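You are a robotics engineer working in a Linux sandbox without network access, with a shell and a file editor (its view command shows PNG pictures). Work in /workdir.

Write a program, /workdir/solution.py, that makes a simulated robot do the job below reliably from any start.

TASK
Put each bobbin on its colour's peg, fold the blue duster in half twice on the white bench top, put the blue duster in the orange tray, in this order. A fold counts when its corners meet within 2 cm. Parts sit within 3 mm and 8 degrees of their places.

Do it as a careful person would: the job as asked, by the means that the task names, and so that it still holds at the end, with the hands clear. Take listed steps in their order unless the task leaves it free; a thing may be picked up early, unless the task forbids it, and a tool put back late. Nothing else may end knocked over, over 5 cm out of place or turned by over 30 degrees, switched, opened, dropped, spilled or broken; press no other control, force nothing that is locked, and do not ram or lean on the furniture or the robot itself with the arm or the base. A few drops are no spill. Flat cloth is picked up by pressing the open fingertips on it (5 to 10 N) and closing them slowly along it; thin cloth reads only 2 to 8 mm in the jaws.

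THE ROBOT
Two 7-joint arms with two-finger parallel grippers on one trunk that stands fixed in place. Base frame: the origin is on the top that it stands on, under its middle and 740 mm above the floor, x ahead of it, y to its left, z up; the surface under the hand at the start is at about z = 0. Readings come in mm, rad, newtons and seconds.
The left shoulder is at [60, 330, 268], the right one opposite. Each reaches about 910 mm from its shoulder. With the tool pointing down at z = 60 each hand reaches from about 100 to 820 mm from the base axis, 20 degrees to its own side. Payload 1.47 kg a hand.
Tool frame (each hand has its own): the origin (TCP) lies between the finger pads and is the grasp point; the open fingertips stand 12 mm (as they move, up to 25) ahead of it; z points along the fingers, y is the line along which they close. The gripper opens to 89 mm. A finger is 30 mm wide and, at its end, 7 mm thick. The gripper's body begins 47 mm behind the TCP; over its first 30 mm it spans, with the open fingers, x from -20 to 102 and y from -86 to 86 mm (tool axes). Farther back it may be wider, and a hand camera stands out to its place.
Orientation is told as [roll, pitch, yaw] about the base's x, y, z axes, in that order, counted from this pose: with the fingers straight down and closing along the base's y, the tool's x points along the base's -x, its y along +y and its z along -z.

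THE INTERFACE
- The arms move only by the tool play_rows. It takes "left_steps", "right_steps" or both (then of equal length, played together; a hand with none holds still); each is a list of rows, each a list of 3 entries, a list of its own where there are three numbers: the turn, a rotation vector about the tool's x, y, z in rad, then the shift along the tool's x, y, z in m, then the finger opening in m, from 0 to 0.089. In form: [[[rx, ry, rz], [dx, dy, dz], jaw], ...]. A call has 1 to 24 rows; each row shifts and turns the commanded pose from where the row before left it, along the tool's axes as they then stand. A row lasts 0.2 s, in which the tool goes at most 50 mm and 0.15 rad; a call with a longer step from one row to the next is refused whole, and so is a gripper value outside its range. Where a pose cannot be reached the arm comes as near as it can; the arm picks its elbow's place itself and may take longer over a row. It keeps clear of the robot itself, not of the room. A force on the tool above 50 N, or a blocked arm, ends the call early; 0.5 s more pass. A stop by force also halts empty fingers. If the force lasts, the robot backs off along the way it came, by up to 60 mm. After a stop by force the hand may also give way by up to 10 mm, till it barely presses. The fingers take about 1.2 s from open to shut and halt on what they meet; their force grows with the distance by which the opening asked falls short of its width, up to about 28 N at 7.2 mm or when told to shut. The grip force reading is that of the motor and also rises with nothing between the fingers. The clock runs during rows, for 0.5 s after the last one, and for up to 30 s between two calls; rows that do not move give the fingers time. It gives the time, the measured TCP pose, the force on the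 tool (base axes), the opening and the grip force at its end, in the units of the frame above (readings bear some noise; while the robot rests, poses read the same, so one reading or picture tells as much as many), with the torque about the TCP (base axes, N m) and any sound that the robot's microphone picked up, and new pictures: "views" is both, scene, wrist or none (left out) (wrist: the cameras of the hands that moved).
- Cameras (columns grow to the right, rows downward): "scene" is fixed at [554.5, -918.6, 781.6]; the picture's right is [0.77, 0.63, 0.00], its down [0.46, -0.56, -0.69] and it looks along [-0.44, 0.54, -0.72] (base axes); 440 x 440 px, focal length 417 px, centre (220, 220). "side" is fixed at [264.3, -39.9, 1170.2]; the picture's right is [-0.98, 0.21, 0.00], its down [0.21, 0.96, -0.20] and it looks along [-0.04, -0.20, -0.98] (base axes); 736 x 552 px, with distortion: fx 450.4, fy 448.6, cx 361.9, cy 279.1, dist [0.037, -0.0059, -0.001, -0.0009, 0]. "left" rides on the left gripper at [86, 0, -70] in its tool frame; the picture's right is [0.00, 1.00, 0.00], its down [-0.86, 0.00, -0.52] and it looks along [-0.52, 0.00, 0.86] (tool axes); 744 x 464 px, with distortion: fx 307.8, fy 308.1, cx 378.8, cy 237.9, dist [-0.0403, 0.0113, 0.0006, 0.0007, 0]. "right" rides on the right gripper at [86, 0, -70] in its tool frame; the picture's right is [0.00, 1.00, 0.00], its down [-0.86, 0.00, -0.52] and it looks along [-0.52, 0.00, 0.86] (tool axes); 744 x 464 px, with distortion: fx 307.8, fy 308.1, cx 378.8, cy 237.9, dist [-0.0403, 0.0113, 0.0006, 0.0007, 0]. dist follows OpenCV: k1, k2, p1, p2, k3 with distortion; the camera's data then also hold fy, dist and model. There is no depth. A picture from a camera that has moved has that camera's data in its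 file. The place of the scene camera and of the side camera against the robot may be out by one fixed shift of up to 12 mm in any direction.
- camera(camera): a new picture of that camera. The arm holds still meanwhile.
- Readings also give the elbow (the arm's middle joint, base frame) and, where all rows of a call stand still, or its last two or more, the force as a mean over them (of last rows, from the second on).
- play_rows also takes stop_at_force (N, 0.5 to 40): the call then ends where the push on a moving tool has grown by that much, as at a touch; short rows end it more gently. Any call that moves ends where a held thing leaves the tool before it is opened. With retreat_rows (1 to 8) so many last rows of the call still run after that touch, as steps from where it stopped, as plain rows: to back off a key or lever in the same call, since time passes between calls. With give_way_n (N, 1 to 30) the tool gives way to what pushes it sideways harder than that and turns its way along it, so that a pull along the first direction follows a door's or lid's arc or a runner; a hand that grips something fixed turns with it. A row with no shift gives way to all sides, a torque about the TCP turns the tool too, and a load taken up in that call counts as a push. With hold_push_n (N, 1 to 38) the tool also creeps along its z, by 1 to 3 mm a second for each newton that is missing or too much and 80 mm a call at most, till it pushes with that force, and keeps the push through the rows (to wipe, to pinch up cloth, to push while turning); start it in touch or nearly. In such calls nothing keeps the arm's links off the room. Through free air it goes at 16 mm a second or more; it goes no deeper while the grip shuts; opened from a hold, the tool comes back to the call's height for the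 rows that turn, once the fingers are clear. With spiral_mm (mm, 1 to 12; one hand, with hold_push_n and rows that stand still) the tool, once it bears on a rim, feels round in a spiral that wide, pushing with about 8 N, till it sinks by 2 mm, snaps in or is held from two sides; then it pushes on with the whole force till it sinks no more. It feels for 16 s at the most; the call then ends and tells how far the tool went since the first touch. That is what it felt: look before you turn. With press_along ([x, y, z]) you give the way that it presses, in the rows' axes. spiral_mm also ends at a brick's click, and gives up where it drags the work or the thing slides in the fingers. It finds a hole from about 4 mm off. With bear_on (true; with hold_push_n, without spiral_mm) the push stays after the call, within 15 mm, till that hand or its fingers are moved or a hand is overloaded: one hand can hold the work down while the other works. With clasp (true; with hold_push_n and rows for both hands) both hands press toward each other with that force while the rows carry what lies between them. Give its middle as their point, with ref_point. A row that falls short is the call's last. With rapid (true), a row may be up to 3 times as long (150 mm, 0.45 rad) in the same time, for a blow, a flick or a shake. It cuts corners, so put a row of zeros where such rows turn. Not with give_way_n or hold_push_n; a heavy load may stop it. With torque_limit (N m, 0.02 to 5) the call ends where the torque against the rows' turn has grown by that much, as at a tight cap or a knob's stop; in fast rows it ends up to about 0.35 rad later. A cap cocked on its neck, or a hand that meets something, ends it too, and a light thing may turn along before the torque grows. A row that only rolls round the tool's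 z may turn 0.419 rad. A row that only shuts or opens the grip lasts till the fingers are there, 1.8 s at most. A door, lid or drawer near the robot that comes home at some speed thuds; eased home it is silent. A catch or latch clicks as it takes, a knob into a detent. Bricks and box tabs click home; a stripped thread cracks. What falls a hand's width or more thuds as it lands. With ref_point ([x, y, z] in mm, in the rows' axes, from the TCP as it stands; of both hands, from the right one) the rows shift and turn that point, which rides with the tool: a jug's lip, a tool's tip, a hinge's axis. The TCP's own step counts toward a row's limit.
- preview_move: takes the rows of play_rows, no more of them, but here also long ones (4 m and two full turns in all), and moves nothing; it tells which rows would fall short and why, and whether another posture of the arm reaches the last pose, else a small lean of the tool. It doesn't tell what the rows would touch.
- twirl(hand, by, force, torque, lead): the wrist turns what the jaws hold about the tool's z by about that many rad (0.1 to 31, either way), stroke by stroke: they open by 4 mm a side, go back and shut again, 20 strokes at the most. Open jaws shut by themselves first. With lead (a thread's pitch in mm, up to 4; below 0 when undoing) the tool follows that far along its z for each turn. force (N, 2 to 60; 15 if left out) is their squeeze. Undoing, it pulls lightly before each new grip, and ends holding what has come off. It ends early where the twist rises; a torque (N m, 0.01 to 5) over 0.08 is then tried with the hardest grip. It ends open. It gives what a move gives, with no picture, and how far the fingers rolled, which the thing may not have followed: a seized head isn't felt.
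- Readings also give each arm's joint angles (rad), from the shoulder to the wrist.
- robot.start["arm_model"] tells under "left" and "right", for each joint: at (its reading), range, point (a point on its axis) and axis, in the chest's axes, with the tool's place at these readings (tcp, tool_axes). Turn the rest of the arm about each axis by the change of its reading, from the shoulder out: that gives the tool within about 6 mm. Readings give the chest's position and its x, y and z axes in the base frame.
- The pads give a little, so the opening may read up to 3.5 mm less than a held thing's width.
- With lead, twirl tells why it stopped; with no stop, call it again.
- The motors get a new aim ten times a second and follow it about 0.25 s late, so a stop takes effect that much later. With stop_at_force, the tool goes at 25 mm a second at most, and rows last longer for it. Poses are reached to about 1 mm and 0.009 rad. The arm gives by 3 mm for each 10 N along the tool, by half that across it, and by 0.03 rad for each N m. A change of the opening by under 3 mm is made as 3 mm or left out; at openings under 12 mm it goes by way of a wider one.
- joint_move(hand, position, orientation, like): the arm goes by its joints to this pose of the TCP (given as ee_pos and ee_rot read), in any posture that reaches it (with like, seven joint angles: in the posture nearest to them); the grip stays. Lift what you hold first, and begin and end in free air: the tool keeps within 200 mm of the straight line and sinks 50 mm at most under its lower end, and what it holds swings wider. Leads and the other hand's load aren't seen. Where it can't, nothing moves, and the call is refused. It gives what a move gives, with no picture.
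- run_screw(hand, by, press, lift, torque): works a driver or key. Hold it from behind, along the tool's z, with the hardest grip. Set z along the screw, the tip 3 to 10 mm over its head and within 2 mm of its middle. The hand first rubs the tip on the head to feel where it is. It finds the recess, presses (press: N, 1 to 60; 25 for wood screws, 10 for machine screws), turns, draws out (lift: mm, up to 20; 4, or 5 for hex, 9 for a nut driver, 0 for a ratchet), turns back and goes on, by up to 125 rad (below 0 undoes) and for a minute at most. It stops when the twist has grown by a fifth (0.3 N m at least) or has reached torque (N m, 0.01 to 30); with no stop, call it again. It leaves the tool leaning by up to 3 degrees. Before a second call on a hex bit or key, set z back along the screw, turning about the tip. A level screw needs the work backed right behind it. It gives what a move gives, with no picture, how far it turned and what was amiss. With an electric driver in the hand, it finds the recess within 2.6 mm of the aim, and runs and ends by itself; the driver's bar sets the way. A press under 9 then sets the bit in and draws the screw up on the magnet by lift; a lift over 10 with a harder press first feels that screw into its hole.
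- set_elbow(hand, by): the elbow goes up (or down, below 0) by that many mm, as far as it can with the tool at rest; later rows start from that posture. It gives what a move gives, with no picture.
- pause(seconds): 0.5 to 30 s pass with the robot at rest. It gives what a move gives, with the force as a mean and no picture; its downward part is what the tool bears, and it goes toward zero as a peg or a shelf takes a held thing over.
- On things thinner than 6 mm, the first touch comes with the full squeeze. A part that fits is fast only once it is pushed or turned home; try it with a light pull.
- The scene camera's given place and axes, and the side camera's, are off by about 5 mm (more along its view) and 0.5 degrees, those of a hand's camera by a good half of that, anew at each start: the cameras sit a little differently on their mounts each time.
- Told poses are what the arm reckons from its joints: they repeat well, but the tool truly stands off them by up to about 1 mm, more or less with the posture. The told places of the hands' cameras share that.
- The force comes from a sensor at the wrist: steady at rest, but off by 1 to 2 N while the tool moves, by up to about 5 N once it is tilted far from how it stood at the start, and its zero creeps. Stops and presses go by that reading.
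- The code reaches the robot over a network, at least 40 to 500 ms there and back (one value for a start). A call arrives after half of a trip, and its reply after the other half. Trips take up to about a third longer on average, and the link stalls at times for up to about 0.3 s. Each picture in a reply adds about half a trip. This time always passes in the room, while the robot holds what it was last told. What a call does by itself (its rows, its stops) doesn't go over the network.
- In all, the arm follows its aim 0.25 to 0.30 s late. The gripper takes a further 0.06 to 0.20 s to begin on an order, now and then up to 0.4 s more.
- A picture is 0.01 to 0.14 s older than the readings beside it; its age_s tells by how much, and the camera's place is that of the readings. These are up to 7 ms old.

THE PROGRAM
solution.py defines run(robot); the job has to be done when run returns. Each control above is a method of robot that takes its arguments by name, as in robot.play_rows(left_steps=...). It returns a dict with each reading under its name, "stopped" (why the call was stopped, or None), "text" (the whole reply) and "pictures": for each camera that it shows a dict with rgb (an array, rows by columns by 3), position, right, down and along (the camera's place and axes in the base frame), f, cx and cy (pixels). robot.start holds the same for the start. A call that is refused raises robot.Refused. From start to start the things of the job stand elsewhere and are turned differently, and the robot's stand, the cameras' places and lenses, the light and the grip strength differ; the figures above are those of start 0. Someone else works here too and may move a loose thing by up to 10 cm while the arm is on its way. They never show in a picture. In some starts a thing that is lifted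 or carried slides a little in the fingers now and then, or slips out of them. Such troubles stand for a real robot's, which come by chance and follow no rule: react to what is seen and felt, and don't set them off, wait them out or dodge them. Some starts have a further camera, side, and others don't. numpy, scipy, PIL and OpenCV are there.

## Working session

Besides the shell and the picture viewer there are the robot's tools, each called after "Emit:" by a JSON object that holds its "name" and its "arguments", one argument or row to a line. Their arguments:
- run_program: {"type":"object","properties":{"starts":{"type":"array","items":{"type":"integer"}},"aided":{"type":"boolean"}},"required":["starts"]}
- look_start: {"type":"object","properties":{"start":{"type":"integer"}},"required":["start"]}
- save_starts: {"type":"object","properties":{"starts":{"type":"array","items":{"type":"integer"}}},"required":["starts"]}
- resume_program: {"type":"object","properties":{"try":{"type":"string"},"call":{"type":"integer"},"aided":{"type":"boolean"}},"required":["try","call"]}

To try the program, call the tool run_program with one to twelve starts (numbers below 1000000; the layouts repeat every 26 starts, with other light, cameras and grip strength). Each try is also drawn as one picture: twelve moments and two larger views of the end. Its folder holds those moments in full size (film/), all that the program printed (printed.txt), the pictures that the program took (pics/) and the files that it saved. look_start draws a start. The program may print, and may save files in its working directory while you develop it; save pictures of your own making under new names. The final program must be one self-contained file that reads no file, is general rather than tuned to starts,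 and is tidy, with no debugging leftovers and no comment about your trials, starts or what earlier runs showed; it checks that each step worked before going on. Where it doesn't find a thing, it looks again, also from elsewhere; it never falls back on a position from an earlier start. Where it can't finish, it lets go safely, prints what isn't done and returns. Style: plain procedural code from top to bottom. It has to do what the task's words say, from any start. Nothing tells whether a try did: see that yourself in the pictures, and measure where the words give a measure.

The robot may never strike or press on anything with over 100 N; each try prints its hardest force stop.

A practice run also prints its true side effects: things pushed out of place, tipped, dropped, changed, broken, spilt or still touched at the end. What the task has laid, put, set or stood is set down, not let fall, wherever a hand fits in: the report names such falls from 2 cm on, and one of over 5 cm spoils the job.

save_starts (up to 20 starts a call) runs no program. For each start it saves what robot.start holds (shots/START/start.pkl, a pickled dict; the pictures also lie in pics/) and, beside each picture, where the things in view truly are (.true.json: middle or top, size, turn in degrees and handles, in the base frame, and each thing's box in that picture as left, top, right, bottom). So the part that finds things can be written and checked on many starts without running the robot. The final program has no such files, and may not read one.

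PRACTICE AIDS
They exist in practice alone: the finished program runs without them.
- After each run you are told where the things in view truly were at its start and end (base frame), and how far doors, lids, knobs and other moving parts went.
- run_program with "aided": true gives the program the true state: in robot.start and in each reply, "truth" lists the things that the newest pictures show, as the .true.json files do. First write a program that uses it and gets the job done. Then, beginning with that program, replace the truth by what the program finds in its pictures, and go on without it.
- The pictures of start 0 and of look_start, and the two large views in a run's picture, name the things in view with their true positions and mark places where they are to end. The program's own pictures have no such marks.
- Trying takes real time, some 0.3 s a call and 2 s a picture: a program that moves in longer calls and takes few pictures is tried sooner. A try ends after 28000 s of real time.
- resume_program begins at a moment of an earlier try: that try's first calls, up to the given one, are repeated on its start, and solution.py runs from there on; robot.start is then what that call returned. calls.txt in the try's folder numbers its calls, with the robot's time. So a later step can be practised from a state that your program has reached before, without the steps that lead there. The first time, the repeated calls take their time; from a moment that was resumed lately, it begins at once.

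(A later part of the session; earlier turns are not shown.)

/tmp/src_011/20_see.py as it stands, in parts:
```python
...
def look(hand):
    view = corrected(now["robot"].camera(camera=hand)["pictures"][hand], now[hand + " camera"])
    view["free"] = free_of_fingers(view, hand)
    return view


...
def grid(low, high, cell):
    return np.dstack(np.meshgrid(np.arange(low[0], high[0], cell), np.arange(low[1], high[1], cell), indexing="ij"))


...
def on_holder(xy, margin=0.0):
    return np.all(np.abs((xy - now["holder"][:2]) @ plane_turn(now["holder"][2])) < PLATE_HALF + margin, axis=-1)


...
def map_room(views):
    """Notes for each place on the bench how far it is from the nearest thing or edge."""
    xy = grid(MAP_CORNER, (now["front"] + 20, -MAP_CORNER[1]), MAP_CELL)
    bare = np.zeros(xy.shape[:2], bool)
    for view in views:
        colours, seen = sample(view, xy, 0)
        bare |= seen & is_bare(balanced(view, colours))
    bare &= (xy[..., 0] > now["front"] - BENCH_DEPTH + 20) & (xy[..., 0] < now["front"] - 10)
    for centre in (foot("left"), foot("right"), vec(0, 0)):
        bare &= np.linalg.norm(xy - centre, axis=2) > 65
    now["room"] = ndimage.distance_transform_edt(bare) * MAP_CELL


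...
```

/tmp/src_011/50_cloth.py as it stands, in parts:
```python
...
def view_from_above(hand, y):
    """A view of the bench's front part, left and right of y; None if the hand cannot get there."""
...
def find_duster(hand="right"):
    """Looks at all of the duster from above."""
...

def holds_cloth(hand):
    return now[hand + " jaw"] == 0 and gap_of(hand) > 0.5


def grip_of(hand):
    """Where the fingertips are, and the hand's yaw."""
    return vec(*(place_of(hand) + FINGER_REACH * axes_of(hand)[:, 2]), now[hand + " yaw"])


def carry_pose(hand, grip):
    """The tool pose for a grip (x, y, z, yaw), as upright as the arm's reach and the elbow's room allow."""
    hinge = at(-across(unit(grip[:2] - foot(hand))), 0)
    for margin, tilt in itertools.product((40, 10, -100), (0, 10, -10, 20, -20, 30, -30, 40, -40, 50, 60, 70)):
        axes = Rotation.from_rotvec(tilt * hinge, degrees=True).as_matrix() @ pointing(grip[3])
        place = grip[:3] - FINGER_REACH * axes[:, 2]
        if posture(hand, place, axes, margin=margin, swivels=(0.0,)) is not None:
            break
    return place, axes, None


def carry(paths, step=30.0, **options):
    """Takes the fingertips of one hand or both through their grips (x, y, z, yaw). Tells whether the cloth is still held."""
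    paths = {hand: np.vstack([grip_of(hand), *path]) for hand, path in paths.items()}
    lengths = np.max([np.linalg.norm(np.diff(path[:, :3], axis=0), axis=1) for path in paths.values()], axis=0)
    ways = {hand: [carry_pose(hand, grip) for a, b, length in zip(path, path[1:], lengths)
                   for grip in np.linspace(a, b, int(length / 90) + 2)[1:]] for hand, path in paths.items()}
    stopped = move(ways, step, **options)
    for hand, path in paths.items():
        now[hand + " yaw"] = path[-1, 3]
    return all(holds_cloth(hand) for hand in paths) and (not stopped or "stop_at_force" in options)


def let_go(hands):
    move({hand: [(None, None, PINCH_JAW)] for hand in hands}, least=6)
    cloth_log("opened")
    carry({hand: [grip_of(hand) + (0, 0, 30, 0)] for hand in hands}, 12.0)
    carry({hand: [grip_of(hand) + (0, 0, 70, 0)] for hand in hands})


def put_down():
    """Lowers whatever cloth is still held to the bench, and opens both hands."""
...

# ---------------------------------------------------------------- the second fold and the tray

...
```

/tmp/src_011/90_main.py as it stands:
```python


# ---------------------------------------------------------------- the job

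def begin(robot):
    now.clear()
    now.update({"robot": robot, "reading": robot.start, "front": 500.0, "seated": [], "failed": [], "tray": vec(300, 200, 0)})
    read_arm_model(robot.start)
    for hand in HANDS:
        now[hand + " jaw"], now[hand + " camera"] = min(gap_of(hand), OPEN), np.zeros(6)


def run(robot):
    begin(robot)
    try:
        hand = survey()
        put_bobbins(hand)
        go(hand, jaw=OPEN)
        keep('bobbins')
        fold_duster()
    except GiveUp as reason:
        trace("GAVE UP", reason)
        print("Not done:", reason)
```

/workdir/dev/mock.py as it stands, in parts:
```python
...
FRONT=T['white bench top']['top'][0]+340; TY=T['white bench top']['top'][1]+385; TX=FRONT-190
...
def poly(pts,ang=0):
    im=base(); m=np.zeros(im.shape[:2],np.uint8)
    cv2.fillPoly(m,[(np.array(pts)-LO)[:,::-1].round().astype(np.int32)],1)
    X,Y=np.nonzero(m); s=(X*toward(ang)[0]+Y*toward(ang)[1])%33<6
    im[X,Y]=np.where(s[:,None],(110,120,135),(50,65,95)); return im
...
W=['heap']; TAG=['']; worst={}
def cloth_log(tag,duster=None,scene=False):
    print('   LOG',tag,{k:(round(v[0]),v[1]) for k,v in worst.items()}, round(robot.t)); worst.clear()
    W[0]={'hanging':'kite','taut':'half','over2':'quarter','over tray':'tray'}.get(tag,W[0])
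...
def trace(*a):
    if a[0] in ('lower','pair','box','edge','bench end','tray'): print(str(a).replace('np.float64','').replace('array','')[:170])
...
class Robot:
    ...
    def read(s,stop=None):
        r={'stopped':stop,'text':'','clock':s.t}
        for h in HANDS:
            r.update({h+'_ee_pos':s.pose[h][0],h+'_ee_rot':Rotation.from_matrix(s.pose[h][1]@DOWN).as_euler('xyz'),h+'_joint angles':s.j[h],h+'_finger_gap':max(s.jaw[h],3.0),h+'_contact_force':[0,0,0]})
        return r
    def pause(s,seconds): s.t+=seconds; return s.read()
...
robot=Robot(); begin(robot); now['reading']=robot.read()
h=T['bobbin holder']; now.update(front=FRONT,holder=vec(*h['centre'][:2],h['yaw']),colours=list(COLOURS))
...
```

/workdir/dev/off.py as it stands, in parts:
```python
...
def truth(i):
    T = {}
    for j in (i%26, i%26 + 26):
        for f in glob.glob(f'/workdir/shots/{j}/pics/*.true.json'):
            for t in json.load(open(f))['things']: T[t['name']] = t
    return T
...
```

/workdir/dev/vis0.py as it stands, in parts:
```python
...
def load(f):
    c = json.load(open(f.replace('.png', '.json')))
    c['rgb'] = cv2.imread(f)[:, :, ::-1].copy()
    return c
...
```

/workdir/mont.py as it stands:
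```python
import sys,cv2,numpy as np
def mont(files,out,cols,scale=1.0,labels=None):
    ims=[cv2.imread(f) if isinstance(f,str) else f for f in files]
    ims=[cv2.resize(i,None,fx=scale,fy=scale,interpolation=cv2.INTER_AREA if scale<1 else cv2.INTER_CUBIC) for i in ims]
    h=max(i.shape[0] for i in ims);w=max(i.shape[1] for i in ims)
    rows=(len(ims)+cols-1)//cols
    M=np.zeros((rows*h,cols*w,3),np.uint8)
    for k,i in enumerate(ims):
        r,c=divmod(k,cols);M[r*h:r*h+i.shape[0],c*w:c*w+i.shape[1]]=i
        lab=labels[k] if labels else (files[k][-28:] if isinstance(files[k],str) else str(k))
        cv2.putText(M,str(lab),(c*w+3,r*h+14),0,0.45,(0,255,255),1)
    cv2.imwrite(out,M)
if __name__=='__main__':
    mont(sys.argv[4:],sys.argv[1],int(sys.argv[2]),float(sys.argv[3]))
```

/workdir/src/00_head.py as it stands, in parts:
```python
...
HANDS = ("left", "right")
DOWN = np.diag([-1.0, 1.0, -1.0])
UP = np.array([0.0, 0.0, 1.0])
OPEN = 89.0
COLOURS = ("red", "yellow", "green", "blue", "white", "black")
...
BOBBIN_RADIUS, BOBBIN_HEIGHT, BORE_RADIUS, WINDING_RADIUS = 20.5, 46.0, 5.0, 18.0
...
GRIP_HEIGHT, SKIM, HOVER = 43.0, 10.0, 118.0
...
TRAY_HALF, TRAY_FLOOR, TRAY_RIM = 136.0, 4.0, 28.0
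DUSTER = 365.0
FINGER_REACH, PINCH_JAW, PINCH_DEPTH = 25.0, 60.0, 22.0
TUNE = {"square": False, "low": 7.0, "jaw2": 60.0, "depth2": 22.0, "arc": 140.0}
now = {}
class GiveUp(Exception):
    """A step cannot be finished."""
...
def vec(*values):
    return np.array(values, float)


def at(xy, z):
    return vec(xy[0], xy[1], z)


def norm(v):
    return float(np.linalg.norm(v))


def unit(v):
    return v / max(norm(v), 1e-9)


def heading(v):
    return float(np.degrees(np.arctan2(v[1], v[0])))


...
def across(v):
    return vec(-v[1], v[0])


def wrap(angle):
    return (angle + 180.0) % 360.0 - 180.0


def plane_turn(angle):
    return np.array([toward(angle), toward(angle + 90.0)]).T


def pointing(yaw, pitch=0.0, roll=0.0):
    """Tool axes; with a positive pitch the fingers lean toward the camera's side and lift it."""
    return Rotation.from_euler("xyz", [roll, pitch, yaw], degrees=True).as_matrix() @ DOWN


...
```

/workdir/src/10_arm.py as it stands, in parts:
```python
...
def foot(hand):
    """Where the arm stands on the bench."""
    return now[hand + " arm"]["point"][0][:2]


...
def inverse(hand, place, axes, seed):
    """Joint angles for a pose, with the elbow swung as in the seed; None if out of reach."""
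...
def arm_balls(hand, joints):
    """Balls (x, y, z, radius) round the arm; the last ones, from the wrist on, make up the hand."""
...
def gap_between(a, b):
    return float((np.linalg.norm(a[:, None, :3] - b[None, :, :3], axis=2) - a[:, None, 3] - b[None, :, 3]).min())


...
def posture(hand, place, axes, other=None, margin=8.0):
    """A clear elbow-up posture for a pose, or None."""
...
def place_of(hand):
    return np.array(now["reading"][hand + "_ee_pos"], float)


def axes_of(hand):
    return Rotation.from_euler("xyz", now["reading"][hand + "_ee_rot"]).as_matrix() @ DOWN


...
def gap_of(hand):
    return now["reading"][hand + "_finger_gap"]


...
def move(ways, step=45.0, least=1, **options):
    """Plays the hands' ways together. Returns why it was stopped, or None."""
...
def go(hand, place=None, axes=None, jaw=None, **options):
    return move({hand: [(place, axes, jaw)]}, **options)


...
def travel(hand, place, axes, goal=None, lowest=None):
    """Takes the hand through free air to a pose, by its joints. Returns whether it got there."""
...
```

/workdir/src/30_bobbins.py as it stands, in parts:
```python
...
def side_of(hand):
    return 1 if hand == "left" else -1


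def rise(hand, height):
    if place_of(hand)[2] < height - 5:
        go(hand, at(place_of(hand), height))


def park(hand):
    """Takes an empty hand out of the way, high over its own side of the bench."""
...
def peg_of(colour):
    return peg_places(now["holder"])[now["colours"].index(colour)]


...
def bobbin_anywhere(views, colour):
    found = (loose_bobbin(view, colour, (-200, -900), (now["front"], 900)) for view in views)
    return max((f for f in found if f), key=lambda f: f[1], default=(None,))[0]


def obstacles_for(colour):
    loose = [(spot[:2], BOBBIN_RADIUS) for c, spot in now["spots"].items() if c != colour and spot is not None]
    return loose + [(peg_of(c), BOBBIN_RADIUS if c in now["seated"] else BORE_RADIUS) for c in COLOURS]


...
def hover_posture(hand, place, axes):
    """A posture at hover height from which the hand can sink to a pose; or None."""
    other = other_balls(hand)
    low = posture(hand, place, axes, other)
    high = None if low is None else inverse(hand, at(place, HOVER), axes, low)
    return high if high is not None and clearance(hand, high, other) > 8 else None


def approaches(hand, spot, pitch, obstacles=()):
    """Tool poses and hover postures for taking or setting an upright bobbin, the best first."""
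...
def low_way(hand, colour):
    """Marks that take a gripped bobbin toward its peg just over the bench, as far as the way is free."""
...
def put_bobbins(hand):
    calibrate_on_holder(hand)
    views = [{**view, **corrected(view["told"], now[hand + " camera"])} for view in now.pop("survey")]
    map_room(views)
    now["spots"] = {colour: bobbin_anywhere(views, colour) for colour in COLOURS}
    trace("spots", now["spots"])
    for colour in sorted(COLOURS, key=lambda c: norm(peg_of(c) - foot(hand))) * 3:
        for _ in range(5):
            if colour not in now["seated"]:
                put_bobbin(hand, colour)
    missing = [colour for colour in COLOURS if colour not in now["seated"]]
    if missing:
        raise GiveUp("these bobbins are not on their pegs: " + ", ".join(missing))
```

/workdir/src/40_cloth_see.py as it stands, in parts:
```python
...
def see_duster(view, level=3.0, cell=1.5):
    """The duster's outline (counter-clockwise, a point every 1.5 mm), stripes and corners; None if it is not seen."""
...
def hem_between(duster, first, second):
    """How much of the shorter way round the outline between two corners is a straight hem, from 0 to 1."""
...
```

View /workdir/v/a.png

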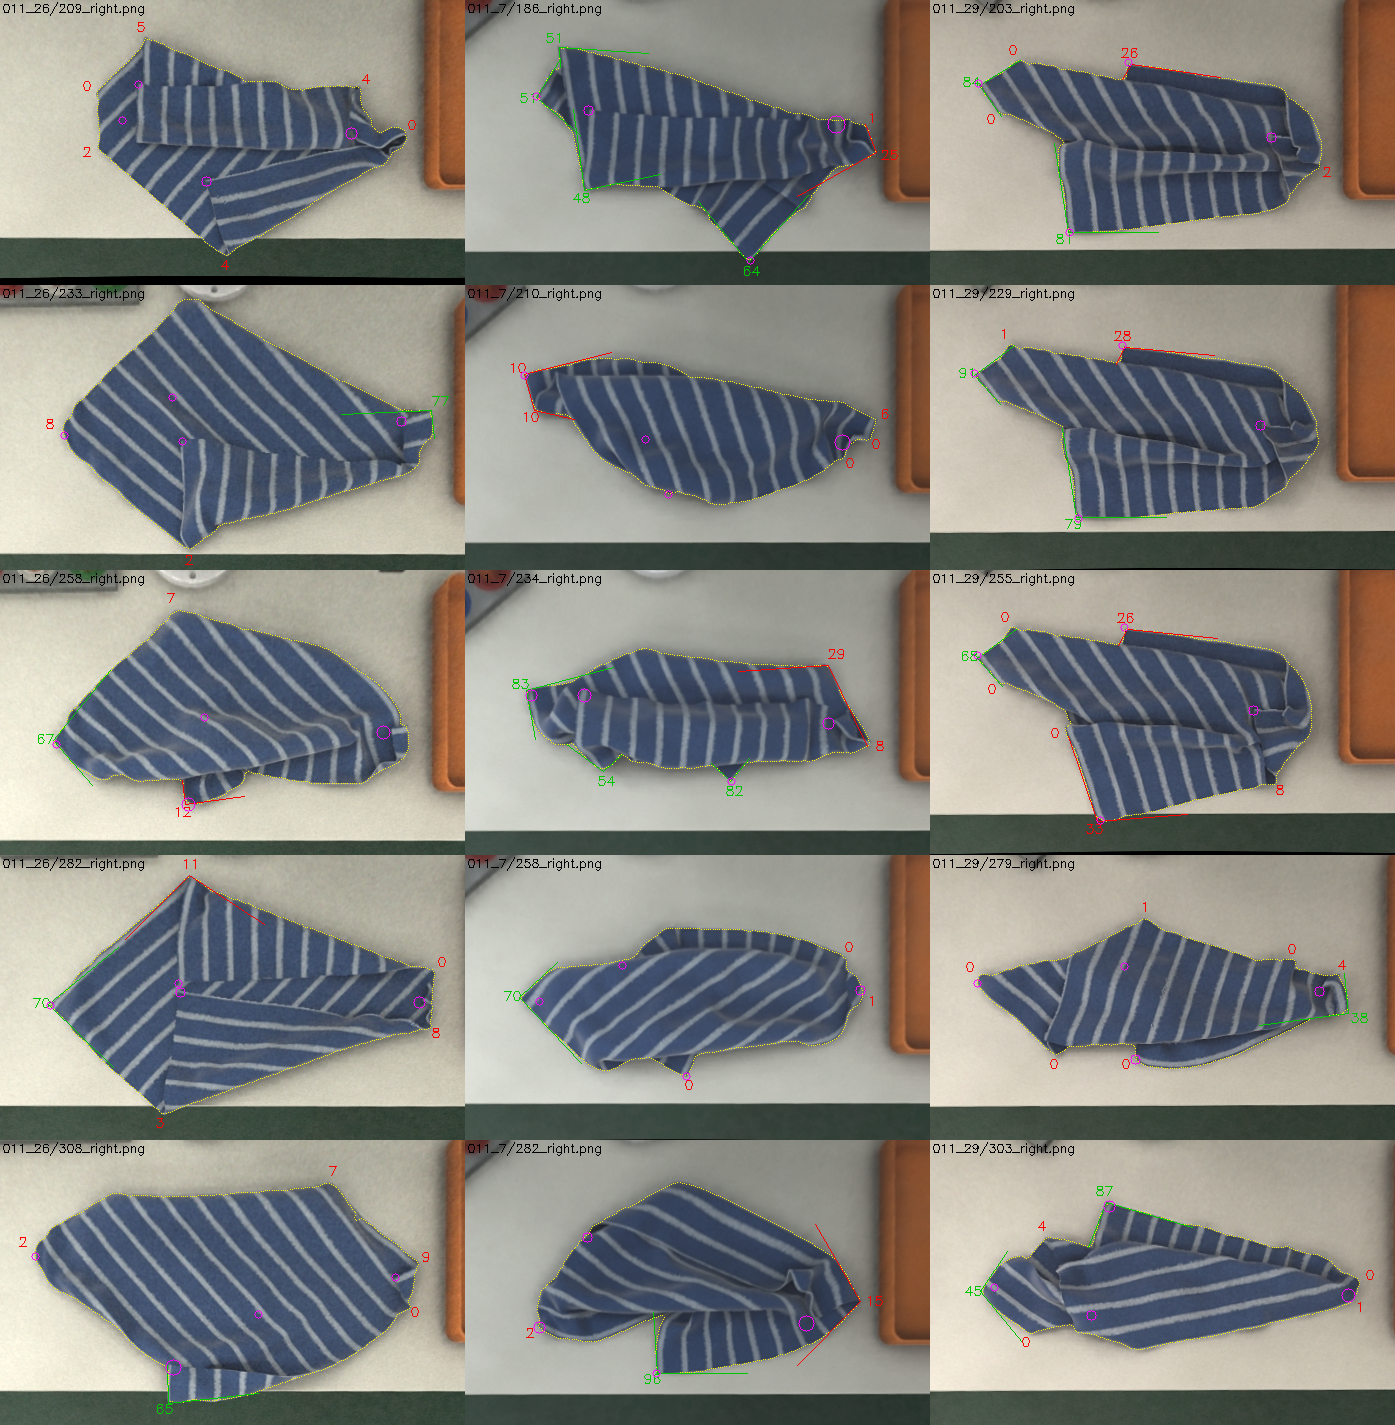

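```bash
cd /workdir; python3 - <<'E'
def sub(f,a,b):
    s=open(f).read(); assert a in s,(f,a); open(f,'w').write(s.replace(a,b,1))
sub('src/20_see.py','''    """Notes for each place on the bench how far it is from the nearest thing or edge."""''','''    """Notes for each place on the bench how far it is from the nearest edge or thing, the loose bobbins aside."""''')
sub('src/20_see.py','''    bare &= (xy[..., 0] > now["front"] - BENCH''','''    for spot in now["spots"].values():
        bare |= spot is not None and np.linalg.norm(xy - spot[:2], axis=2) < 2 * BOBBIN_RADIUS
    bare &= (xy[..., 0] > now["front"] - BENCH''')
sub('src/30_bobbins.py','''    map_room(views)
    now["spots"] = {colour: bobbin_anywhere(views, colour) for colour in COLOURS}
''','''    now["spots"] = {colour: bobbin_anywhere(views, colour) for colour in COLOURS}
    map_room(views)
''')
s=open('src/50_cloth.py').read()
a=s.index('def holds_cloth'); b=s.index('# ---------------------------------------------------------------- the second fold')
new='''def holds_cloth(hand):
    return now[hand + " jaw"] == 0 and gap_of(hand) > 0.5


def grip_of(hand):
    """Where the fingertips are, and the hand's yaw."""
    return vec(*(place_of(hand) + FINGER_REACH * axes_of(hand)[:, 2]), now[hand + " yaw"])


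def carry_pose(hand, grip):
    """The tool pose for a grip (x, y, z, yaw), as upright as the arm's reach and the elbow's room allow."""
    radial = grip[:2] - foot(hand)
    yaw = heading(radial) + 180 + np.clip(grip[3] - heading(radial) - 180, -165, 165)
    tilts = (0, 10, -10, 20, -20, 30, -30, 40, -40, 50, 60, 70)
    for margin, tilt in (*itertools.product((40, 10, -100), tilts), (0, 0)):
        axes = Rotation.from_rotvec(tilt * at(-across(unit(radial)), 0), degrees=True).as_matrix() @ pointing(yaw)
        place = grip[:3] - FINGER_REACH * axes[:, 2]
        if posture(hand, place, axes, margin=margin) is not None:
            break
    return place, axes, None


def carry(paths, step=30.0, **options):
    """Takes the fingertips of one hand or both through their grips (x, y, z, yaw). Tells whether the cloth is still held."""
    paths = {hand: np.vstack([grip_of(hand), *path]) for hand, path in paths.items()}
    lengths = np.max([np.linalg.norm(np.diff(path[:, :3], axis=0), axis=1) for path in paths.values()], axis=0)
    ways = {hand: [carry_pose(hand, grip) for a, b, length in zip(path, path[1:], lengths)
                   for grip in np.linspace(a, b, int(length / 90) + 2)[1:]] for hand, path in paths.items()}
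    stopped = move(ways, step, **options)
    for hand, path in paths.items():
        now[hand + " yaw"] = path[-1, 3]
    return all(holds_cloth(hand) for hand in paths) and (not stopped or "stop_at_force" in options)


def let_go(hands):
    move({hand: [(None, None, PINCH_JAW)] for hand in hands}, least=6)
    carry({hand: [grip_of(hand) + (0, 0, 30, 0)] for hand in hands}, 12.0)
    carry({hand: [grip_of(hand) + (0, 0, 70, 0)] for hand in hands})


def off_holder(x, y):
    """The first x, from a given one on, at which the fingers can come down beside the holder."""
    return next(x + ahead for ahead in itertools.count(0, 5) if not on_holder(vec(x + ahead, y), 50))


def put_down():
    """Lowers whatever cloth is still held to the bench, and opens both hands."""
    holding = [hand for hand in HANDS if holds_cloth(hand)]
    for hand in HANDS:
        if hand not in holding:
            go(hand, jaw=OPEN)
            park(hand)
    if holding:
        grips = {hand: grip_of(hand) for hand in holding}
        middle = np.mean([grip[1] for grip in grips.values()])
        shift = np.clip(middle, now["tray"][1] - 520, now["tray"][1] - 300) - middle
        if max(grip[2] for grip in grips.values()) > 45:
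            carry({hand: [(off_holder(now["front"] - 170, y + shift), y + shift, level, yaw) for level in (max(z / 2, 25), 25)]
                   for hand, (_, y, z, yaw) in grips.items()})
        let_go(holding)


def finger_space(xy, inward, margin=4):
    """Whether open fingers round a point stay on the bench, off the holder and off the tray's rim."""
    fingers = xy + np.array([s * inward + t * across(inward) for s in (-38, -15, 15, 38) for t in (-15, 0, 15)])
    beyond = np.abs((fingers - now["tray"][:2]) @ plane_turn(now["tray"][2])) - (TRAY_HALF - 15)
    off_tray = np.linalg.norm(np.maximum(beyond, 0), axis=1).min() > 15 + margin or beyond.max() < 0
    return xy[0] < now["front"] - 8 - margin and not on_holder(fingers, 2 + margin).any() and off_tray


def pinch_postures(hand, xy, inward):
    """The yaws, with their hover postures, in which a hand can pinch at a point, closing along a direction."""
    outward = heading(xy - foot(hand)) + 180
    for turn in sorted((wrap(heading(inward) + side - outward) for side in (90, -90)), key=abs):
        if abs(turn) < 135 and finger_space(xy, inward):
            joints = hover_posture(hand, at(xy, 20), pointing(outward + turn))
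            if joints is not None:
                yield outward + turn, joints


def close_look(hand, xy, yaw, joints):
    """Hovers over a point with the fingers ready, and gives the duster as seen from there; or None."""
    rise(hand, 110)
    go(hand, jaw=PINCH_JAW)
    now[hand + " yaw"] = yaw
    return see_duster(look(hand)) if travel(hand, at(xy, HOVER), pointing(yaw), joints, HOVER - 10) else None


def pinch(hand, xy, inward, jaw=PINCH_JAW):
    """Presses the open fingertips on the cloth, closes them along it and lifts a little. Tells whether it is held."""
    now[hand + " yaw"] += wrap(2 * (heading(inward) + 90 - now[hand + " yaw"])) / 2
    axes = pointing(now[hand + " yaw"])
    go(hand, at(xy, 80), axes, jaw)
    go(hand, at(xy, 58), axes, stop_at_force=5)
    go(hand, at(xy, 10), axes, step=5.0, stop_at_force=3)
    trace("touched", hand, place_of(hand), inward)
    go(hand, least=2, hold_push_n=7)
    go(hand, jaw=0.0, least=10, hold_push_n=7)
    go(hand, place_of(hand) + 20 * UP, step=9.0)
    cloth_log("pinched " + hand)
    if not holds_cloth(hand):
        let_go([hand])
    return holds_cloth(hand)


def corner_near(duster, xy, reach):
    corners = [corner for corner in (duster["corners"] if duster else []) if norm(corner["tip"] - xy) < reach]
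    return max(corners, key=lambda corner: corner["score"] - norm(corner["tip"] - xy) / 60, default=None)


def pinch_point(corner, square):
    """Where to pinch a corner and along what: square to its front edge, or along its middle line."""
    if square:
        back, side = sorted(corner["edges"], key=lambda edge: edge[0])
        return corner["tip"] + PINCH_DEPTH * back + 16 * side, back
    return corner["tip"] + PINCH_DEPTH * corner["inward"], corner["inward"]


def pinch_plans(hand, corner):
    """The ways in which a hand can pinch a corner: square or not, the yaw and the hover posture."""
    faces_front = corner["score"] > 0.5 and corner["inward"][0] < -0.4
    for square in ((TUNE["square"], not TUNE["square"]) if faces_front else (False,)):
        for yaw, joints in pinch_postures(hand, *pinch_point(corner, square)):
            yield square, yaw, joints


def pinch_corner(hand, corner, plan):
    """Looks closely at a corner and pinches it. Gives it as seen, or None if it is not held."""
    square, yaw, joints = plan
    duster = close_look(hand, pinch_point(corner, square)[0], yaw, joints)
    seen = corner_near(duster, corner["tip"], 45 if corner["score"] > 0.3 else 25)
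    trace("corner", hand, corner["tip"], corner["score"], seen and (seen["tip"], seen["score"], seen["lengths"], seen["why"]), square)
    if seen is None and duster:
        nearest = min(duster["outline"], key=lambda point: norm(point - corner["tip"]))
        seen = {**corner, "tip": nearest, "score": 0.0} if norm(nearest - corner["tip"]) < 25 else None
    if seen is None:
        return None
    xy, inward = pinch_point(seen, square and seen["score"] > 0.3)
    return {**seen, "held at": xy} if finger_space(xy, inward, -2) and pinch(hand, xy, inward) else None


def pinch_best(hand, corners, merit):
    """Pinches the best corner within reach, passing over places where that has failed. Tells whether it is held."""
    def worth(corner):
        return merit(corner) - 0.5 * sum(norm(corner["tip"] - tip) < 30 for tip in now["missed"])

    for corner in sorted(corners, key=worth, reverse=True):
        for plan in pinch_plans(hand, corner):
            now["missed"] = [] if pinch_corner(hand, corner, plan) else now["missed"] + [corner["tip"]]
            return holds_cloth(hand)
    return False


def slacken(hand, xy):
    """Moves a held point a little toward a place, so that a pinch there finds loose cloth to gather."""
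    carry({hand: [grip_of(hand) + (*(28 * unit(xy - grip_of(hand)[:2])), 0, 0)]}, 10.0)


# ---------------------------------------------------------------- spreading and the first fold

def pointedness(duster, corner):
    """How far a corner stands out of the duster, from 0 to 1."""
    return 1 - np.sum(np.linalg.norm(duster["inner"] - corner["tip"], axis=1) < 50) * 1.5 ** 2 / (np.pi * 50 ** 2 / 2)


def draw_out():
    """Hangs the duster from the right hand and lays it down drawn out, so that a corner trails. Tells whether it is still held."""
    first = min(now["tray"][1] - TRAY_HALF - 40, 150)
    x = min(max(off_holder(now["front"] - 150, y) for y in np.arange(first - 560, first, 20)), now["front"] - 80)
    top, y = np.sqrt(2) * DUSTER + 15, grip_of("right")[1]
    if not carry({"right": [(x, y, 330, 180), (x, (y + first) / 2, top, 180), (x, first, top, 180)]}, 40.0):
        return False
    now["reading"] = now["robot"].pause(seconds=1.0)
    cloth_log("hanging")
    path = ((15, top - 35), (190, top - 150), (520, 60), (570, 25), (535, 22))
    return carry({"right": [(x, first - ahead, z, 180) for ahead, z in path]})


def take_trailing_corner(hand, y, way):
    """With the free hand, pinches the corner that lies farthest along a way. Tells whether both hands then hold."""
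    for _ in range(3):
        view = view_from_above(hand, y)
        duster = view and see_duster(view)
        if duster:
            cloth_log("trailing", duster)
            end = (duster["outline"] @ way).max()
            corners = [corner for corner in duster["corners"] if corner["tip"] @ way > end - 90]
            if pinch_best(hand, corners, lambda corner: corner["score"] + corner["tip"] @ way / 80):
                break
    return all(holds_cloth(hand) for hand in HANDS)


def abreast(back, z, half, yaws):
    """Grips for both hands, side by side over the folding place, so far back from the bench's front edge."""
    for gap in (32, 22, 14):
        y = now["tray"][1] - TRAY_HALF - gap - max(half + 16, DUSTER / 2)
        if not on_holder(grid((now["front"] - 240, y - DUSTER / 2), (now["front"], y), 10.0)).any():
            break
    places = {hand: vec(now["front"] - back, y + side_of(hand) * half) for hand in HANDS}
    return {hand: vec(off_holder(x, y) if z < 100 else x, y, z, yaws[hand]) for hand, (x, y) in places.items()}


def carry_both(stations, step=30.0, **options):
    return carry({hand: [station[hand] for station in stations] for hand in HANDS}, step, **options)


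def hang_taut(longest):
    """Lifts the duster between the hands and draws it taut. Gives half their distance and their yaws; None if it is lost."""
    span = (grip_of("left") - grip_of("right"))[:2]
    yaws = {hand: now[hand + " yaw"] + 90 - heading(span) for hand in HANDS}
    lifted = {hand: grip_of(hand) + (0, 0, 100, 0) for hand in HANDS}
    if not carry_both([lifted, abreast(100, DUSTER + 10, min(norm(span), longest) / 2 - 5, yaws)], 35.0):
        return None
    middle = (grip_of("left") + grip_of("right")) / 2
    apart = {hand: vec(middle[0], middle[1] + side_of(hand) * longest / 2, *grip_of(hand)[2:]) for hand in HANDS}
    if not carry_both([apart], 2.5, stop_at_force=4):
        return None
    half = (grip_of("left") - grip_of("right"))[1] / 2 - 5 * bool(now["reading"]["stopped"])
    trace("stretched", half, now["reading"]["stopped"] is not None, now["reading"]["left_contact_force"], now["reading"]["right_contact_force"])
    cloth_log("taut")
    return half, yaws


def lay_out(half, yaws, depth):
    """Lays down the lower part of a duster that hangs so deep, with its lower edge toward the front."""
    path = ((0, depth + 30), (15, depth + 10), (85, depth - 35), (225, depth - 180))
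    return carry_both([abreast(back, z, half, yaws) for back, z in path], 22.0)


def lay_rest(half, yaws):
    return carry_both([abreast(250, 80, half, yaws), abreast(235, 22, half - 10, yaws)], 22.0)


def take_from_heap(duster):
    """Gets two neighbouring corners into the hands: what trails when the duster is laid down is a corner."""
    if not pinch_best("right", duster["corners"], lambda corner: pointedness(duster, corner) - 0.3 * corner["score"]):
        return False
    if not draw_out() or not take_trailing_corner("left", grip_of("right")[1] + 400, vec(0, 1)):
        return False
    hung = hang_taut(np.sqrt(2) * DUSTER - 40)
    if not hung or not lay_out(*hung, min(DUSTER ** 2 / (2 * hung[0] + 35), DUSTER - 40)) or not lay_rest(*hung):
        return False
    let_go(["right"])
    return take_trailing_corner("right", grip_of("left")[1] - 250, vec(1, 0))


def choose_pair(duster):
    """Two corners, or a corner and a point on its hem, for the left and the right hand; with yaws and postures."""
    ranked = []
    for left, right in itertools.permutations(duster["corners"], 2):
        span = left["tip"] - right["tip"]
        sure, other = sorted((left["score"], right["score"]), reverse=True)
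        if sure > 0.5 and 180 < norm(span) < DUSTER + 25 and span[1] > 0.4 * norm(span):
            hem = hem_between(duster, left, right)
            ahead = (left["tip"][0] + right["tip"][0]) / 2 - duster["middle"][0]
            if other > 0.5 or hem > 0.65:
                ranked.append((sure + other + hem + norm(span) / 500 + np.clip(ahead / 400, -0.2, 0.2), left, right))
    for merit, left, right in sorted(ranked, key=lambda entry: -entry[0]):
        for left_plan, right_plan in itertools.product(pinch_plans("left", left), pinch_plans("right", right)):
            if gap_between(arm_balls("left", left_plan[2]), arm_balls("right", right_plan[2])) > 25:
                trace("pair", merit, [(c["tip"], c["score"]) for c in (left, right)], left_plan[:2], right_plan[:2])
                return {"left": (left, left_plan), "right": (right, right_plan)}
    return None


def take_pair(pair):
    """Pinches a corner with each hand. Gives them as they were seen, or None if they are not both held."""
    park("right")
    left = pinch_corner("left", *pair["left"])
    if left:
        slacken("left", pair["right"][0]["tip"])
    right = left and pinch_corner("right", *pair["right"])
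    return {"left": left, "right": right} if right and holds_cloth("left") else None


def lower_corners():
    """The two corners of the half that lies on the bench, if it lies flat; else None."""
    corners = {}
    for hand in HANDS:
        expected = vec(now["front"] - 45, grip_of(hand)[1] + 16 * side_of(hand))
        corners[hand] = corner_near(see_duster(look(hand)), expected, 70)
        trace("lower", hand, corners[hand] and (corners[hand]["tip"], corners[hand]["score"], corners[hand]["lengths"]))
    cloth_log("half laid")
    if all(corner and corner["score"] > 0.3 for corner in corners.values()):
        if abs(norm(corners["left"]["tip"] - corners["right"]["tip"]) - DUSTER) < 25:
            return corners
    return None


def fold_over(held, corners):
    """Lays the held corners on the lower ones."""
    along = unit(corners["left"]["tip"] - corners["right"]["tip"])
    back = across(along)
    goals = {}
    for hand in HANDS:
        edges = np.array(sorted(held[hand]["edges"], key=lambda edge: edge[0]))
        depth, inset = edges @ (held[hand]["held at"] - held[hand]["tip"])
        goals[hand] = corners[hand]["tip"] + depth * back - inset * side_of(hand) * along
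    path = ((60, 85), (18, 38), (0, 16), (0, TUNE["low"]))
    arrived = carry({hand: [(*(goals[hand] + short * back), z, now[hand + " yaw"] + heading(along) - 90) for short, z in path]
                     for hand in HANDS}, 12.0)
    cloth_log("over")
    if arrived:
        let_go(HANDS)
    return arrived


def spread_and_fold():
    """Works the duster open until it can be taken by two neighbouring corners and folded in half."""
    pairs_in_a_row = 0
    for _ in range(TUNE.get("rounds", 14)):
        duster = find_duster()
        pair = choose_pair(duster) if duster["area"] > 0.3 * DUSTER ** 2 and pairs_in_a_row < 4 else None
        pairs_in_a_row = pairs_in_a_row + 1 if pair else 0
        held = take_pair(pair) if pair else take_from_heap(duster)
        hung = held and hang_taut(DUSTER - 25)
        if hung and lay_out(*hung, DUSTER - 15):
            now["duster y"] = now["tray"][1] - 340
            if pair and all(c["score"] > 0.4 and min(c["lengths"]) > 55 and c["inward"][0] < -0.3 for c in held.values()):
                corners = carry_both([abreast(160, 135, *hung)], 22.0) and lower_corners()
                if corners and fold_over(held, corners):
                    return
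            lay_rest(*hung)
        put_down()
    raise GiveUp("the duster could not be spread out")


'''
open('src/50_cloth.py','w').write(s[:a]+new+s[b:])
sub('src/90_main.py','"failed": [],','"failed": [], "missed": [],')
E
cat dev/mock.py
```

```text
exec(open('/workdir/dev/off.py').read())
np.set_printoptions(precision=0)
layout=int(sys.argv[1]); T=truth(layout)
FRONT=T['white bench top']['top'][0]+340; TY=T['white bench top']['top'][1]+385; TX=FRONT-190
LO=np.array([-300.,-1100.])
def base():
    im=np.zeros((1100,2100,3),np.uint8); im[:]=(40,65,55)
    im[int(FRONT-680-LO[0]):int(FRONT-LO[0]), int(TY-1025-LO[1]):int(TY+255-LO[1])]=165
    im[int(TX-136-LO[0]):int(TX+136-LO[0]), int(TY-136-LO[1]):int(TY+136-LO[1])]=(160,85,45)
    return im
def poly(pts,ang=0):
    im=base(); m=np.zeros(im.shape[:2],np.uint8)
    cv2.fillPoly(m,[(np.array(pts)-LO)[:,::-1].round().astype(np.int32)],1)
    X,Y=np.nonzero(m); s=(X*toward(ang)[0]+Y*toward(ang)[1])%33<6
    im[X,Y]=np.where(s[:,None],(110,120,135),(50,65,95)); return im
yc=TY-358
rect=lambda x0,x1,y0,y1:[(x0,y0),(x1,y0),(x1,y1),(x0,y1)]
x=FRONT-130; yl=min(TY-200,200)
STATES={'heap':poly([(x-110,yc-60),(x+20,yc-140),(x+80,yc-20),(x+40,yc+100),(x-90,yc+90)],20),
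 'kite':poly([(x,yl+10),(x+95,yl-330),(x+20,yl-352),(x,yl-510),(x-80,yl-300)],15),
 'half':poly(rect(FRONT-240,FRONT-48,yc-190,yc+190)), 'quarter':poly(rect(FRONT-240,FRONT-48,yc,yc+190)), 'tray':poly(rect(TX-95,TX+95,TY-95,TY+95))}
W=['heap']; TAG=['']; worst={}
def cloth_log(tag,duster=None,scene=False):
    print('   LOG',tag,{k:(round(v[0]),v[1]) for k,v in worst.items()}, round(robot.t)); worst.clear()
    W[0]={'hanging':'kite','taut':'half','over2':'quarter','over tray':'tray'}.get(tag,W[0])
def keep(t): pass
def trace(*a):
    if a[0] in ('lower','pair','box','edge','bench end','tray'): print(str(a).replace('np.float64','').replace('array','')[:170])
st=pickle.load(open('/workdir/shots/0/start.pkl','rb'))
class Robot:
    class Refused(Exception): pass
    def __init__(s):
        s.start=st; s.j={h:np.array(st[h+'_joint angles']) for h in HANDS}; s.jaw={h:89. for h in HANDS}
        s.pose={h:forward(h,s.j[h])[:2] for h in HANDS}; s.t=0
    def read(s,stop=None):
        r={'stopped':stop,'text':'','clock':s.t}
        for h in HANDS:
            r.update({h+'_ee_pos':s.pose[h][0],h+'_ee_rot':Rotation.from_matrix(s.pose[h][1]@DOWN).as_euler('xyz'),h+'_joint angles':s.j[h],h+'_finger_gap':max(s.jaw[h],3.0),h+'_contact_force':[0,0,0]})
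        return r
    def pause(s,seconds): s.t+=seconds; return s.read()
    def preview_move(s,**k): return s.read()
    def joint_move(s,hand,position,orientation,like):
        s.j[hand]=np.array(like); s.pose[hand]=forward(hand,s.j[hand])[:2]; s.t+=2; return s.read()
    def play_rows(s,**k):
        s.t+=0.7
        for i in range(len(k.get('left_steps') or k['right_steps'])):
            s.t+=0.2
            for h in HANDS:
                if h+'_steps' not in k: continue
                r,d,jaw=k[h+'_steps'][i]; p,R=s.pose[h]
                assert norm(d)<=0.05 and norm(r)<=0.15 and 0<=jaw<=0.089,(r,d,jaw)
                s.pose[h]=(p+R@d*1000,R@Rotation.from_rotvec(r).as_matrix()); s.jaw[h]=jaw*1000
                j=inverse(h,*s.pose[h],s.j[h])
                if j is None: print('   UNREACH',h,s.pose[h][0],s.j[h].round(2).tolist())
                else: s.j[h]=j
                c=clearance(h,s.j[h],arm_balls(other_hand(h),s.j[other_hand(h)]))
                if c<worst.get(h,(999,))[0]: worst[h]=(c,s.pose[h][0].round().tolist())
                if 'stop_at_force' in k and s.pose[h][0][2]<26: return s.read('touch')
        return s.read()
    def camera(s,camera):
        p,R=s.pose[camera]; F=R@np.array([[0,1,0],[-0.8554,0,-0.518],[-0.518,0,0.8554]]).T
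        pic={'position':p+R@[86,0,-70],'right':F[:,0],'down':F[:,1],'along':F[:,2],'f':308,'cx':372,'cy':232,'rgb':None}
        v=corrected(pic,np.zeros(6)); px=np.dstack(np.meshgrid(np.arange(744),np.arange(464))).reshape(-1,2)
        xy=(on_level(v,px,2.0)-LO).reshape(464,744,2).astype(np.float32)
        pic['rgb']=cv2.remap(STATES[W[0]],xy[...,1],xy[...,0],cv2.INTER_LINEAR)
        return {'pictures':{camera:pic}}
robot=Robot(); begin(robot); now['reading']=robot.read()
h=T['bobbin holder']; now.update(front=FRONT,holder=vec(*h['centre'][:2],h['yaw']),colours=list(COLOURS))
TUNE['rounds']=4; TUNE['square']=len(sys.argv)>2
fold_duster(); print('time',robot.t)
```

```bash
cd /workdir; python3 - <<'E'
s=open('dev/mock.py').read()
s=s.replace("x=FRONT-130; yl=min(TY-200,200)","x=FRONT-130; yl=min(TY-176,150)-60; ya=TY-136-32-16")
s=s.replace("'kite':poly([(x,yl+10),(x+95,yl-330),(x+20,yl-352),(x,yl-510),(x-80,yl-300)],15),","'kite':poly([(x,yl),(x+95,yl-95),(x,yl-490),(x-95,yl-95)],45), 'tri':poly([(FRONT-240,ya),(FRONT-60,ya-210),(FRONT-240,ya-360),(FRONT-250,ya-440)],40),")
s=s.replace("'taut':'half',","'taut':'tri' if W[0]=='kite' else 'half',")
s=s.replace("yc=TY-358","yc=TY-350").replace("yc-190,yc+190","yc-182,yc+182").replace("yc,yc+190","yc,yc+182")
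s=s.replace("'lower','pair',","'lower','pair','stretched',")
open('dev/mock.py','w').write(s)
E
for l in 0 11 15 24; do echo == $l; python3 dev/mock.py $l 2>&1 | cut -c1-150 | uniq -w 14 | head -34; done 2>&1 | awk '/==/{print;next} /UNREACH|Error|Trace|time|GiveUp/{print;next} /LOG/{ if (match($0,/\((-?[0-9]|1[0-9]),/)) print }' | head -50
```

```text
== 0
== 11
== 15
== 24
```

```bash
cd /workdir; python3 dev/mock.py 0 2>&1 | cut -c1-130 | uniq -w 14 | tail -42;  for l in 11 15 24 14; do echo == $l; python3 dev/mock.py $l 2>&1 | cut -c1-150 | uniq -w 14 | grep -E "UNREACH|Error|time|GiveUp|\((-[0-9]+|[0-9]|1[0-9]), \["; done 2>&1 | head -30
```

```text
('tray', (272.5, 128.99998474121094), (251.99996948242188, 254.99996948242188), 90.0)
('bench end', -903.5, (180.0))
   LOG survey {'right': (165, [380.0, -560.0, 350.0])} 15
   LOG pinched right {'right': (62, [334.0, -344.0, 24.0])} 27
   LOG hanging {'right': (53, [309.0, -344.0, 316.0])} 33
   LOG trailing {'right': (48, [304.0, -347.0, 299.0])} 45
   LOG pinched left {'left': (62, [320.0, -133.0, 24.0])} 57
('stretched', (238.09398695532286), False, [0, 0, 0], [0, 0, 0])
   LOG taut {'left': (107, [320.0, -133.0, 69.0]), 'right': (110, [300.0, -582.0, 72.0])} 62
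   LOG trailing {'left': (85, [215.0, -55.0, 47.0]), 'right': (58, [215.0, -511.0, 47.0])} 77
   LOG pinched right {'right': (62, [369.0, -267.0, 24.0])} 89
('stretched', (170.00002296878984), False, [0, 0, 0], [0, 0, 0])
   LOG taut {'left': (70, [294.0, -79.0, 295.0]), 'right': (55, [356.0, -321.0, 315.0])} 97
   LOG survey {'left': (85, [215.0, -61.0, 47.0]), 'right': (52, [223.0, -384.0, 145.0])} 117
('pair', (3.893415409430841), [(([402., -44.]), 0.967115581035614), (([ 402., -407.]), 0.9999816417694092)], (False, 133.200450024
   LOG pinched left {'left': (62, [386.0, -59.0, 24.0])} 132
('stretched', (170.0000150243763), False, [0, 0, 0], [0, 0, 0])
   LOG taut {'left': (107, [388.0, -87.0, 69.0]), 'right': (63, [358.0, -374.0, 343.0])} 152
('lower', 'left', (([402., -44.]), 0.9782674312591553, (120.0, (60.0))))
('lower', 'right', (([ 402., -407.]), 0.9999999403953552, ((40.5), 120.0)))
   LOG half laid {'left': (153, [225.0, -55.0, 195.0]), 'right': (55, [233.0, -398.0, 193.0])} 159
   LOG over {'left': (70, [387.0, -59.0, 32.0]), 'right': (70, [387.0, -391.0, 32.0])} 162
   LOG survey {'left': (70, [387.0, -59.0, 32.0]), 'right': (70, [387.0, -391.0, 32.0])} 174
('box', ([ 306., -225.]), ([ -0., 364.]), ([194.,   0.]), 0.9990422252096345)
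('edge', ([ 306., -407.]), ([1., 2., 2.]), (-0.009862265252536417))
   LOG pinched right {'right': (62, [306.0, -385.0, 24.0])} 186
   LOG apex {'right': (57, [306.0, -225.0, 177.0])} 190
   LOG over2 {'right': (65, [306.0, -214.0, 175.0])} 195
('tray', (272.5, 124.49998474121094), (254.99996948242188, 254.99996948242188), 90.0)
   LOG survey {'right': (75, [306.0, -64.0, 37.0]), 'left': (150, [380.0, 129.0, 350.0])} 211
('box', ([ 306., -134.]), ([ -0., 183.]), ([193.,   0.]), 0.9985422758714965)
('edge', ([ 306., -226.]), ([1., 1., 2.]), (-5.684341886080802e-14))
   LOG pinched left {'left': (62, [306.0, -203.0, 24.0])} 222
   LOG over tray {'left': (65, [276.0, 223.0, 238.0])} 230
   LOG survey {'left': (56, [272.0, 194.0, 168.0])} 249
time 248.5999999999969
== 11
    fold_duster(); print('time',robot.t)
GiveUp: the duster could not be spread out
== 15
time 241.6999999999971
== 24
time 246.69999999999692
== 14
    fold_duster(); print('time',robot.t)
GiveUp: the duster could not be spread out
```

```bash
cd /workdir; python3 dev/mock.py 11 2>&1 | cut -c1-150 | uniq -w 14 | sed -n 1,26p
```

```text
('tray', (322.0, 269.9999694824219), (251.99996948242188, 251.99996948242188), 90.0)
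('bench end', -750.5, (180.0))
   LOG survey {'right': (147, [430.0, -560.0, 350.0])} 17
   LOG pinched right {'right': (62, [383.0, -195.0, 24.0])} 29
   LOG hanging {'right': (54, [372.0, -195.0, 316.0])} 35
   LOG trailing {'right': (48, [370.0, -206.0, 299.0])} 47
   LOG pinched left {'left': (62, [371.0, 18.0, 24.0])} 59
('stretched', (238.09398390210316), False, [0, 0, 0], [0, 0, 0])
   LOG taut {'left': (107, [371.0, 18.0, 69.0]), 'right': (41, [387.0, -398.0, 288.0])} 64
   LOG trailing {'left': (85, [265.0, 86.0, 47.0]), 'right': (45, [273.0, -372.0, 145.0])} 78
   LOG pinched right {'right': (62, [419.0, -116.0, 24.0])} 90
('stretched', (170.00002501369215), False, [0, 0, 0], [0, 0, 0])
   LOG taut {'left': (59, [344.0, 60.0, 295.0]), 'right': (65, [400.0, -251.0, 400.0])} 98
   LOG survey {'left': (73, [275.0, 86.0, 195.0]), 'right': (43, [265.0, -241.0, 47.0])} 118
('pair', (3.8928599464442377), [(([453., 108.]), 0.962505578994751), (([ 453., -257.]), 0.9999948143959045)], (False, 136.7878497840892), (False, 224.
   LOG pinched left {'left': (62, [379.0, 446.0, 400.0])} 132
('stretched', (170.0000146685328), False, [0, 0, 0], [0, 0, 0])
   LOG taut {'left': (107, [440.0, 64.0, 69.0]), 'right': (65, [400.0, -251.0, 400.0])} 150
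('lower', 'left', (([452., 108.]), 0.976500391960144, (120.0, (67.5))))
('lower', 'right', None)
   LOG half laid {'left': (73, [275.0, 86.0, 195.0]), 'right': (51, [283.0, -251.0, 193.0])} 157
   LOG survey {'left': (85, [265.0, 79.0, 47.0]), 'right': (43, [265.0, -241.0, 47.0])} 171
('pair', (3.8928599464442377), [(([453., 108.]), 0.962505578994751), (([ 453., -257.]), 0.9999948143959045)], (False, 136.7878497840892), (False, 224.
   LOG pinched left {'left': (62, [379.0, 446.0, 400.0])} 185
('stretched', (170.0000146685328), False, [0, 0, 0], [0, 0, 0])
   LOG taut {'left': (107, [440.0, 64.0, 69.0]), 'right': (65, [400.0, -251.0, 400.0])} 204
```

```bash
cd /workdir; python3 - <<'E'
def sub(f,a,b):
    s=open(f).read(); assert a in s,(f,a); open(f,'w').write(s.replace(a,b,1))
f='src/50_cloth.py'
s=open(f).read()
a=s.index('def lower_corners'); b=s.index('def fold_over')
s=s[:a]+'''def lower_corners(half, yaws):
    """Starts the fold and gives the two corners of the half that lies on the bench, if it lies flat; else None."""
    corners = {}
    for back, z in ((145, 130), (110, 100)):
        if len(corners) < 2 and carry_both([abreast(back, z, half, yaws)], 20.0):
            for hand in set(HANDS) - set(corners):
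                corner = corner_near(see_duster(look(hand)), vec(now["front"] - 55, grip_of(hand)[1] + 16 * side_of(hand)), 70)
                trace("lower", hand, corner and (corner["tip"], corner["score"], corner["lengths"]))
                if corner and corner["score"] > 0.25:
                    corners[hand] = corner
    cloth_log("half laid")
    flat = len(corners) == 2 and abs(norm(corners["left"]["tip"] - corners["right"]["tip"]) - DUSTER) < 25
    return corners if flat else None


'''+s[b:]
open(f,'w').write(s)
sub(f,'corners = carry_both([abreast(160, 135, *hung)], 22.0) and lower_corners()','corners = lower_corners(*hung)')
sub(f,'itertools.product((40, 10, -100), tilts)','itertools.product((28, 10, -100), tilts)')
E
for l in 0 11 14 17; do echo == $l; python3 dev/mock.py $l 2>&1 | cut -c1-150 | uniq -w 14 | grep -E "UNREACH|Error|time|GiveUp|lower|\((-[0-9]+|[0-9]|1[0-9]), \["; done 2>&1 | head -30
cat > dev/e8.py <<'E'
_run = run
def run(robot):
    rng = np.random.default_rng(int(robot.start['pictures']['scene']['f'] * 1000 + abs(robot.start['pictures']['scene']['position'][0]) * 10))
    TUNE.update(square=bool(rng.integers(2)), low=float(rng.choice([5, 10])), rounds=4)
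    TUNE['jaw2'], TUNE['depth2'] = [(60.0, 22.0), (80.0, 30.0)][rng.integers(2)]
    with open('log.txt', 'a') as f: print('TUNE', TUNE, file=f)
    try:
        _run(robot)
    except Exception:
        import traceback
        trace("CRASH", traceback.format_exc())
E
python3 - <<'E'
exec(open('/workdir/dev/off.py').read())
def trace(*a): pass
st=pickle.load(open('/workdir/shots/0/start.pkl','rb'))
import time
for i in (0,3,8,10,11,15,24):
    T=truth(i); h=T['bobbin holder']; now['front']=T['white bench top']['top'][0]+340
    now.update(holder=vec(*h['centre'][:2],h['yaw']),colours=list(COLOURS),seated=[],room=np.full((200,400),100.0))
    now['spots']={c:at(T[c+' wire bobbin']['centre'],0) for c in COLOURS}
    out=[];t=time.time()
    for c in sorted(COLOURS,key=lambda c:norm(peg_of(c)-foot('right'))):
        now['reading']=dict(st); now['reading']['left_joint angles']=[-0.31,-0.43,-0.03,1.97,0,1.6,0]
        p,a,j=next((x for pi in (-8,-15,-22) for x in approaches('right',now['spots'][c],pi,obstacles_for(c))),(None,)*3)
        if p is None: out.append(None); continue
        now['reading'].update({'right_ee_pos':p,'right_ee_rot':Rotation.from_matrix(a@DOWN).as_euler('xyz'),'right_joint angles':inverse('right',p,a,j)})
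        w=low_way('right',c); out.append((int(norm(p[:2]-peg_of(c))),int(norm(w[1][0][:2]-peg_of(c)))))
        now['spots'][c]=at(peg_of(c),10); now['seated'].append(c)
    print(i,out,round(time.time()-t,1))
E
```

```text
== 0
('lower', 'right', (([ 402., -407.]), 0.9999898672103882, ((72.0), 120.0)))
('lower', 'left', (([402., -44.]), 0.9689878225326538, (120.0, (75.0))))
time 248.5999999999969
== 11
('lower', 'right', (([ 452., -257.]), 0.9999911785125732, ((63.0), 120.0)))
('lower', 'left', (([452., 108.]), 0.9752885103225708, (120.0, (82.5))))
time 245.49999999999696
== 14
('lower', 'left', (([452.,   7.]), 0.999995231628418, (120.0, (73.5))))
('lower', 'right', (([ 452., -358.]), 0.9764605760574341, ((72.0), 120.0)))
time 243.29999999999708
== 17
('lower', 'left', (([452.,   7.]), 0.999995231628418, (120.0, (73.5))))
('lower', 'right', (([ 452., -358.]), 0.9764605760574341, ((72.0), 120.0)))
time 243.29999999999708
0 [(315, 206), (277, 157), (277, 109), (345, 233), (185, 89), (421, 160)] 0.5
3 [(240, 154), (293, 101), (386, 248), (315, 112), (420, 156), (238, 83)] 0.6
8 [(425, 369), (268, 151), (357, 122), (367, 91), (262, 165), (323, 110)] 0.6
10 [(297, 237), (235, 158), (410, 258), (399, 257), None, (246, 150)] 0.5
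11 [(273, 165), (259, 152), (328, 179), (131, 85), (308, 152), (344, 221)] 0.5
15 [(315, 159), (274, 226), (334, 225), (445, 159), (343, 91), (611, 225)] 0.7
24 [(374, 290), (235, 180), None, (259, 196), (183, 149), (187, 85)] 0.3
```

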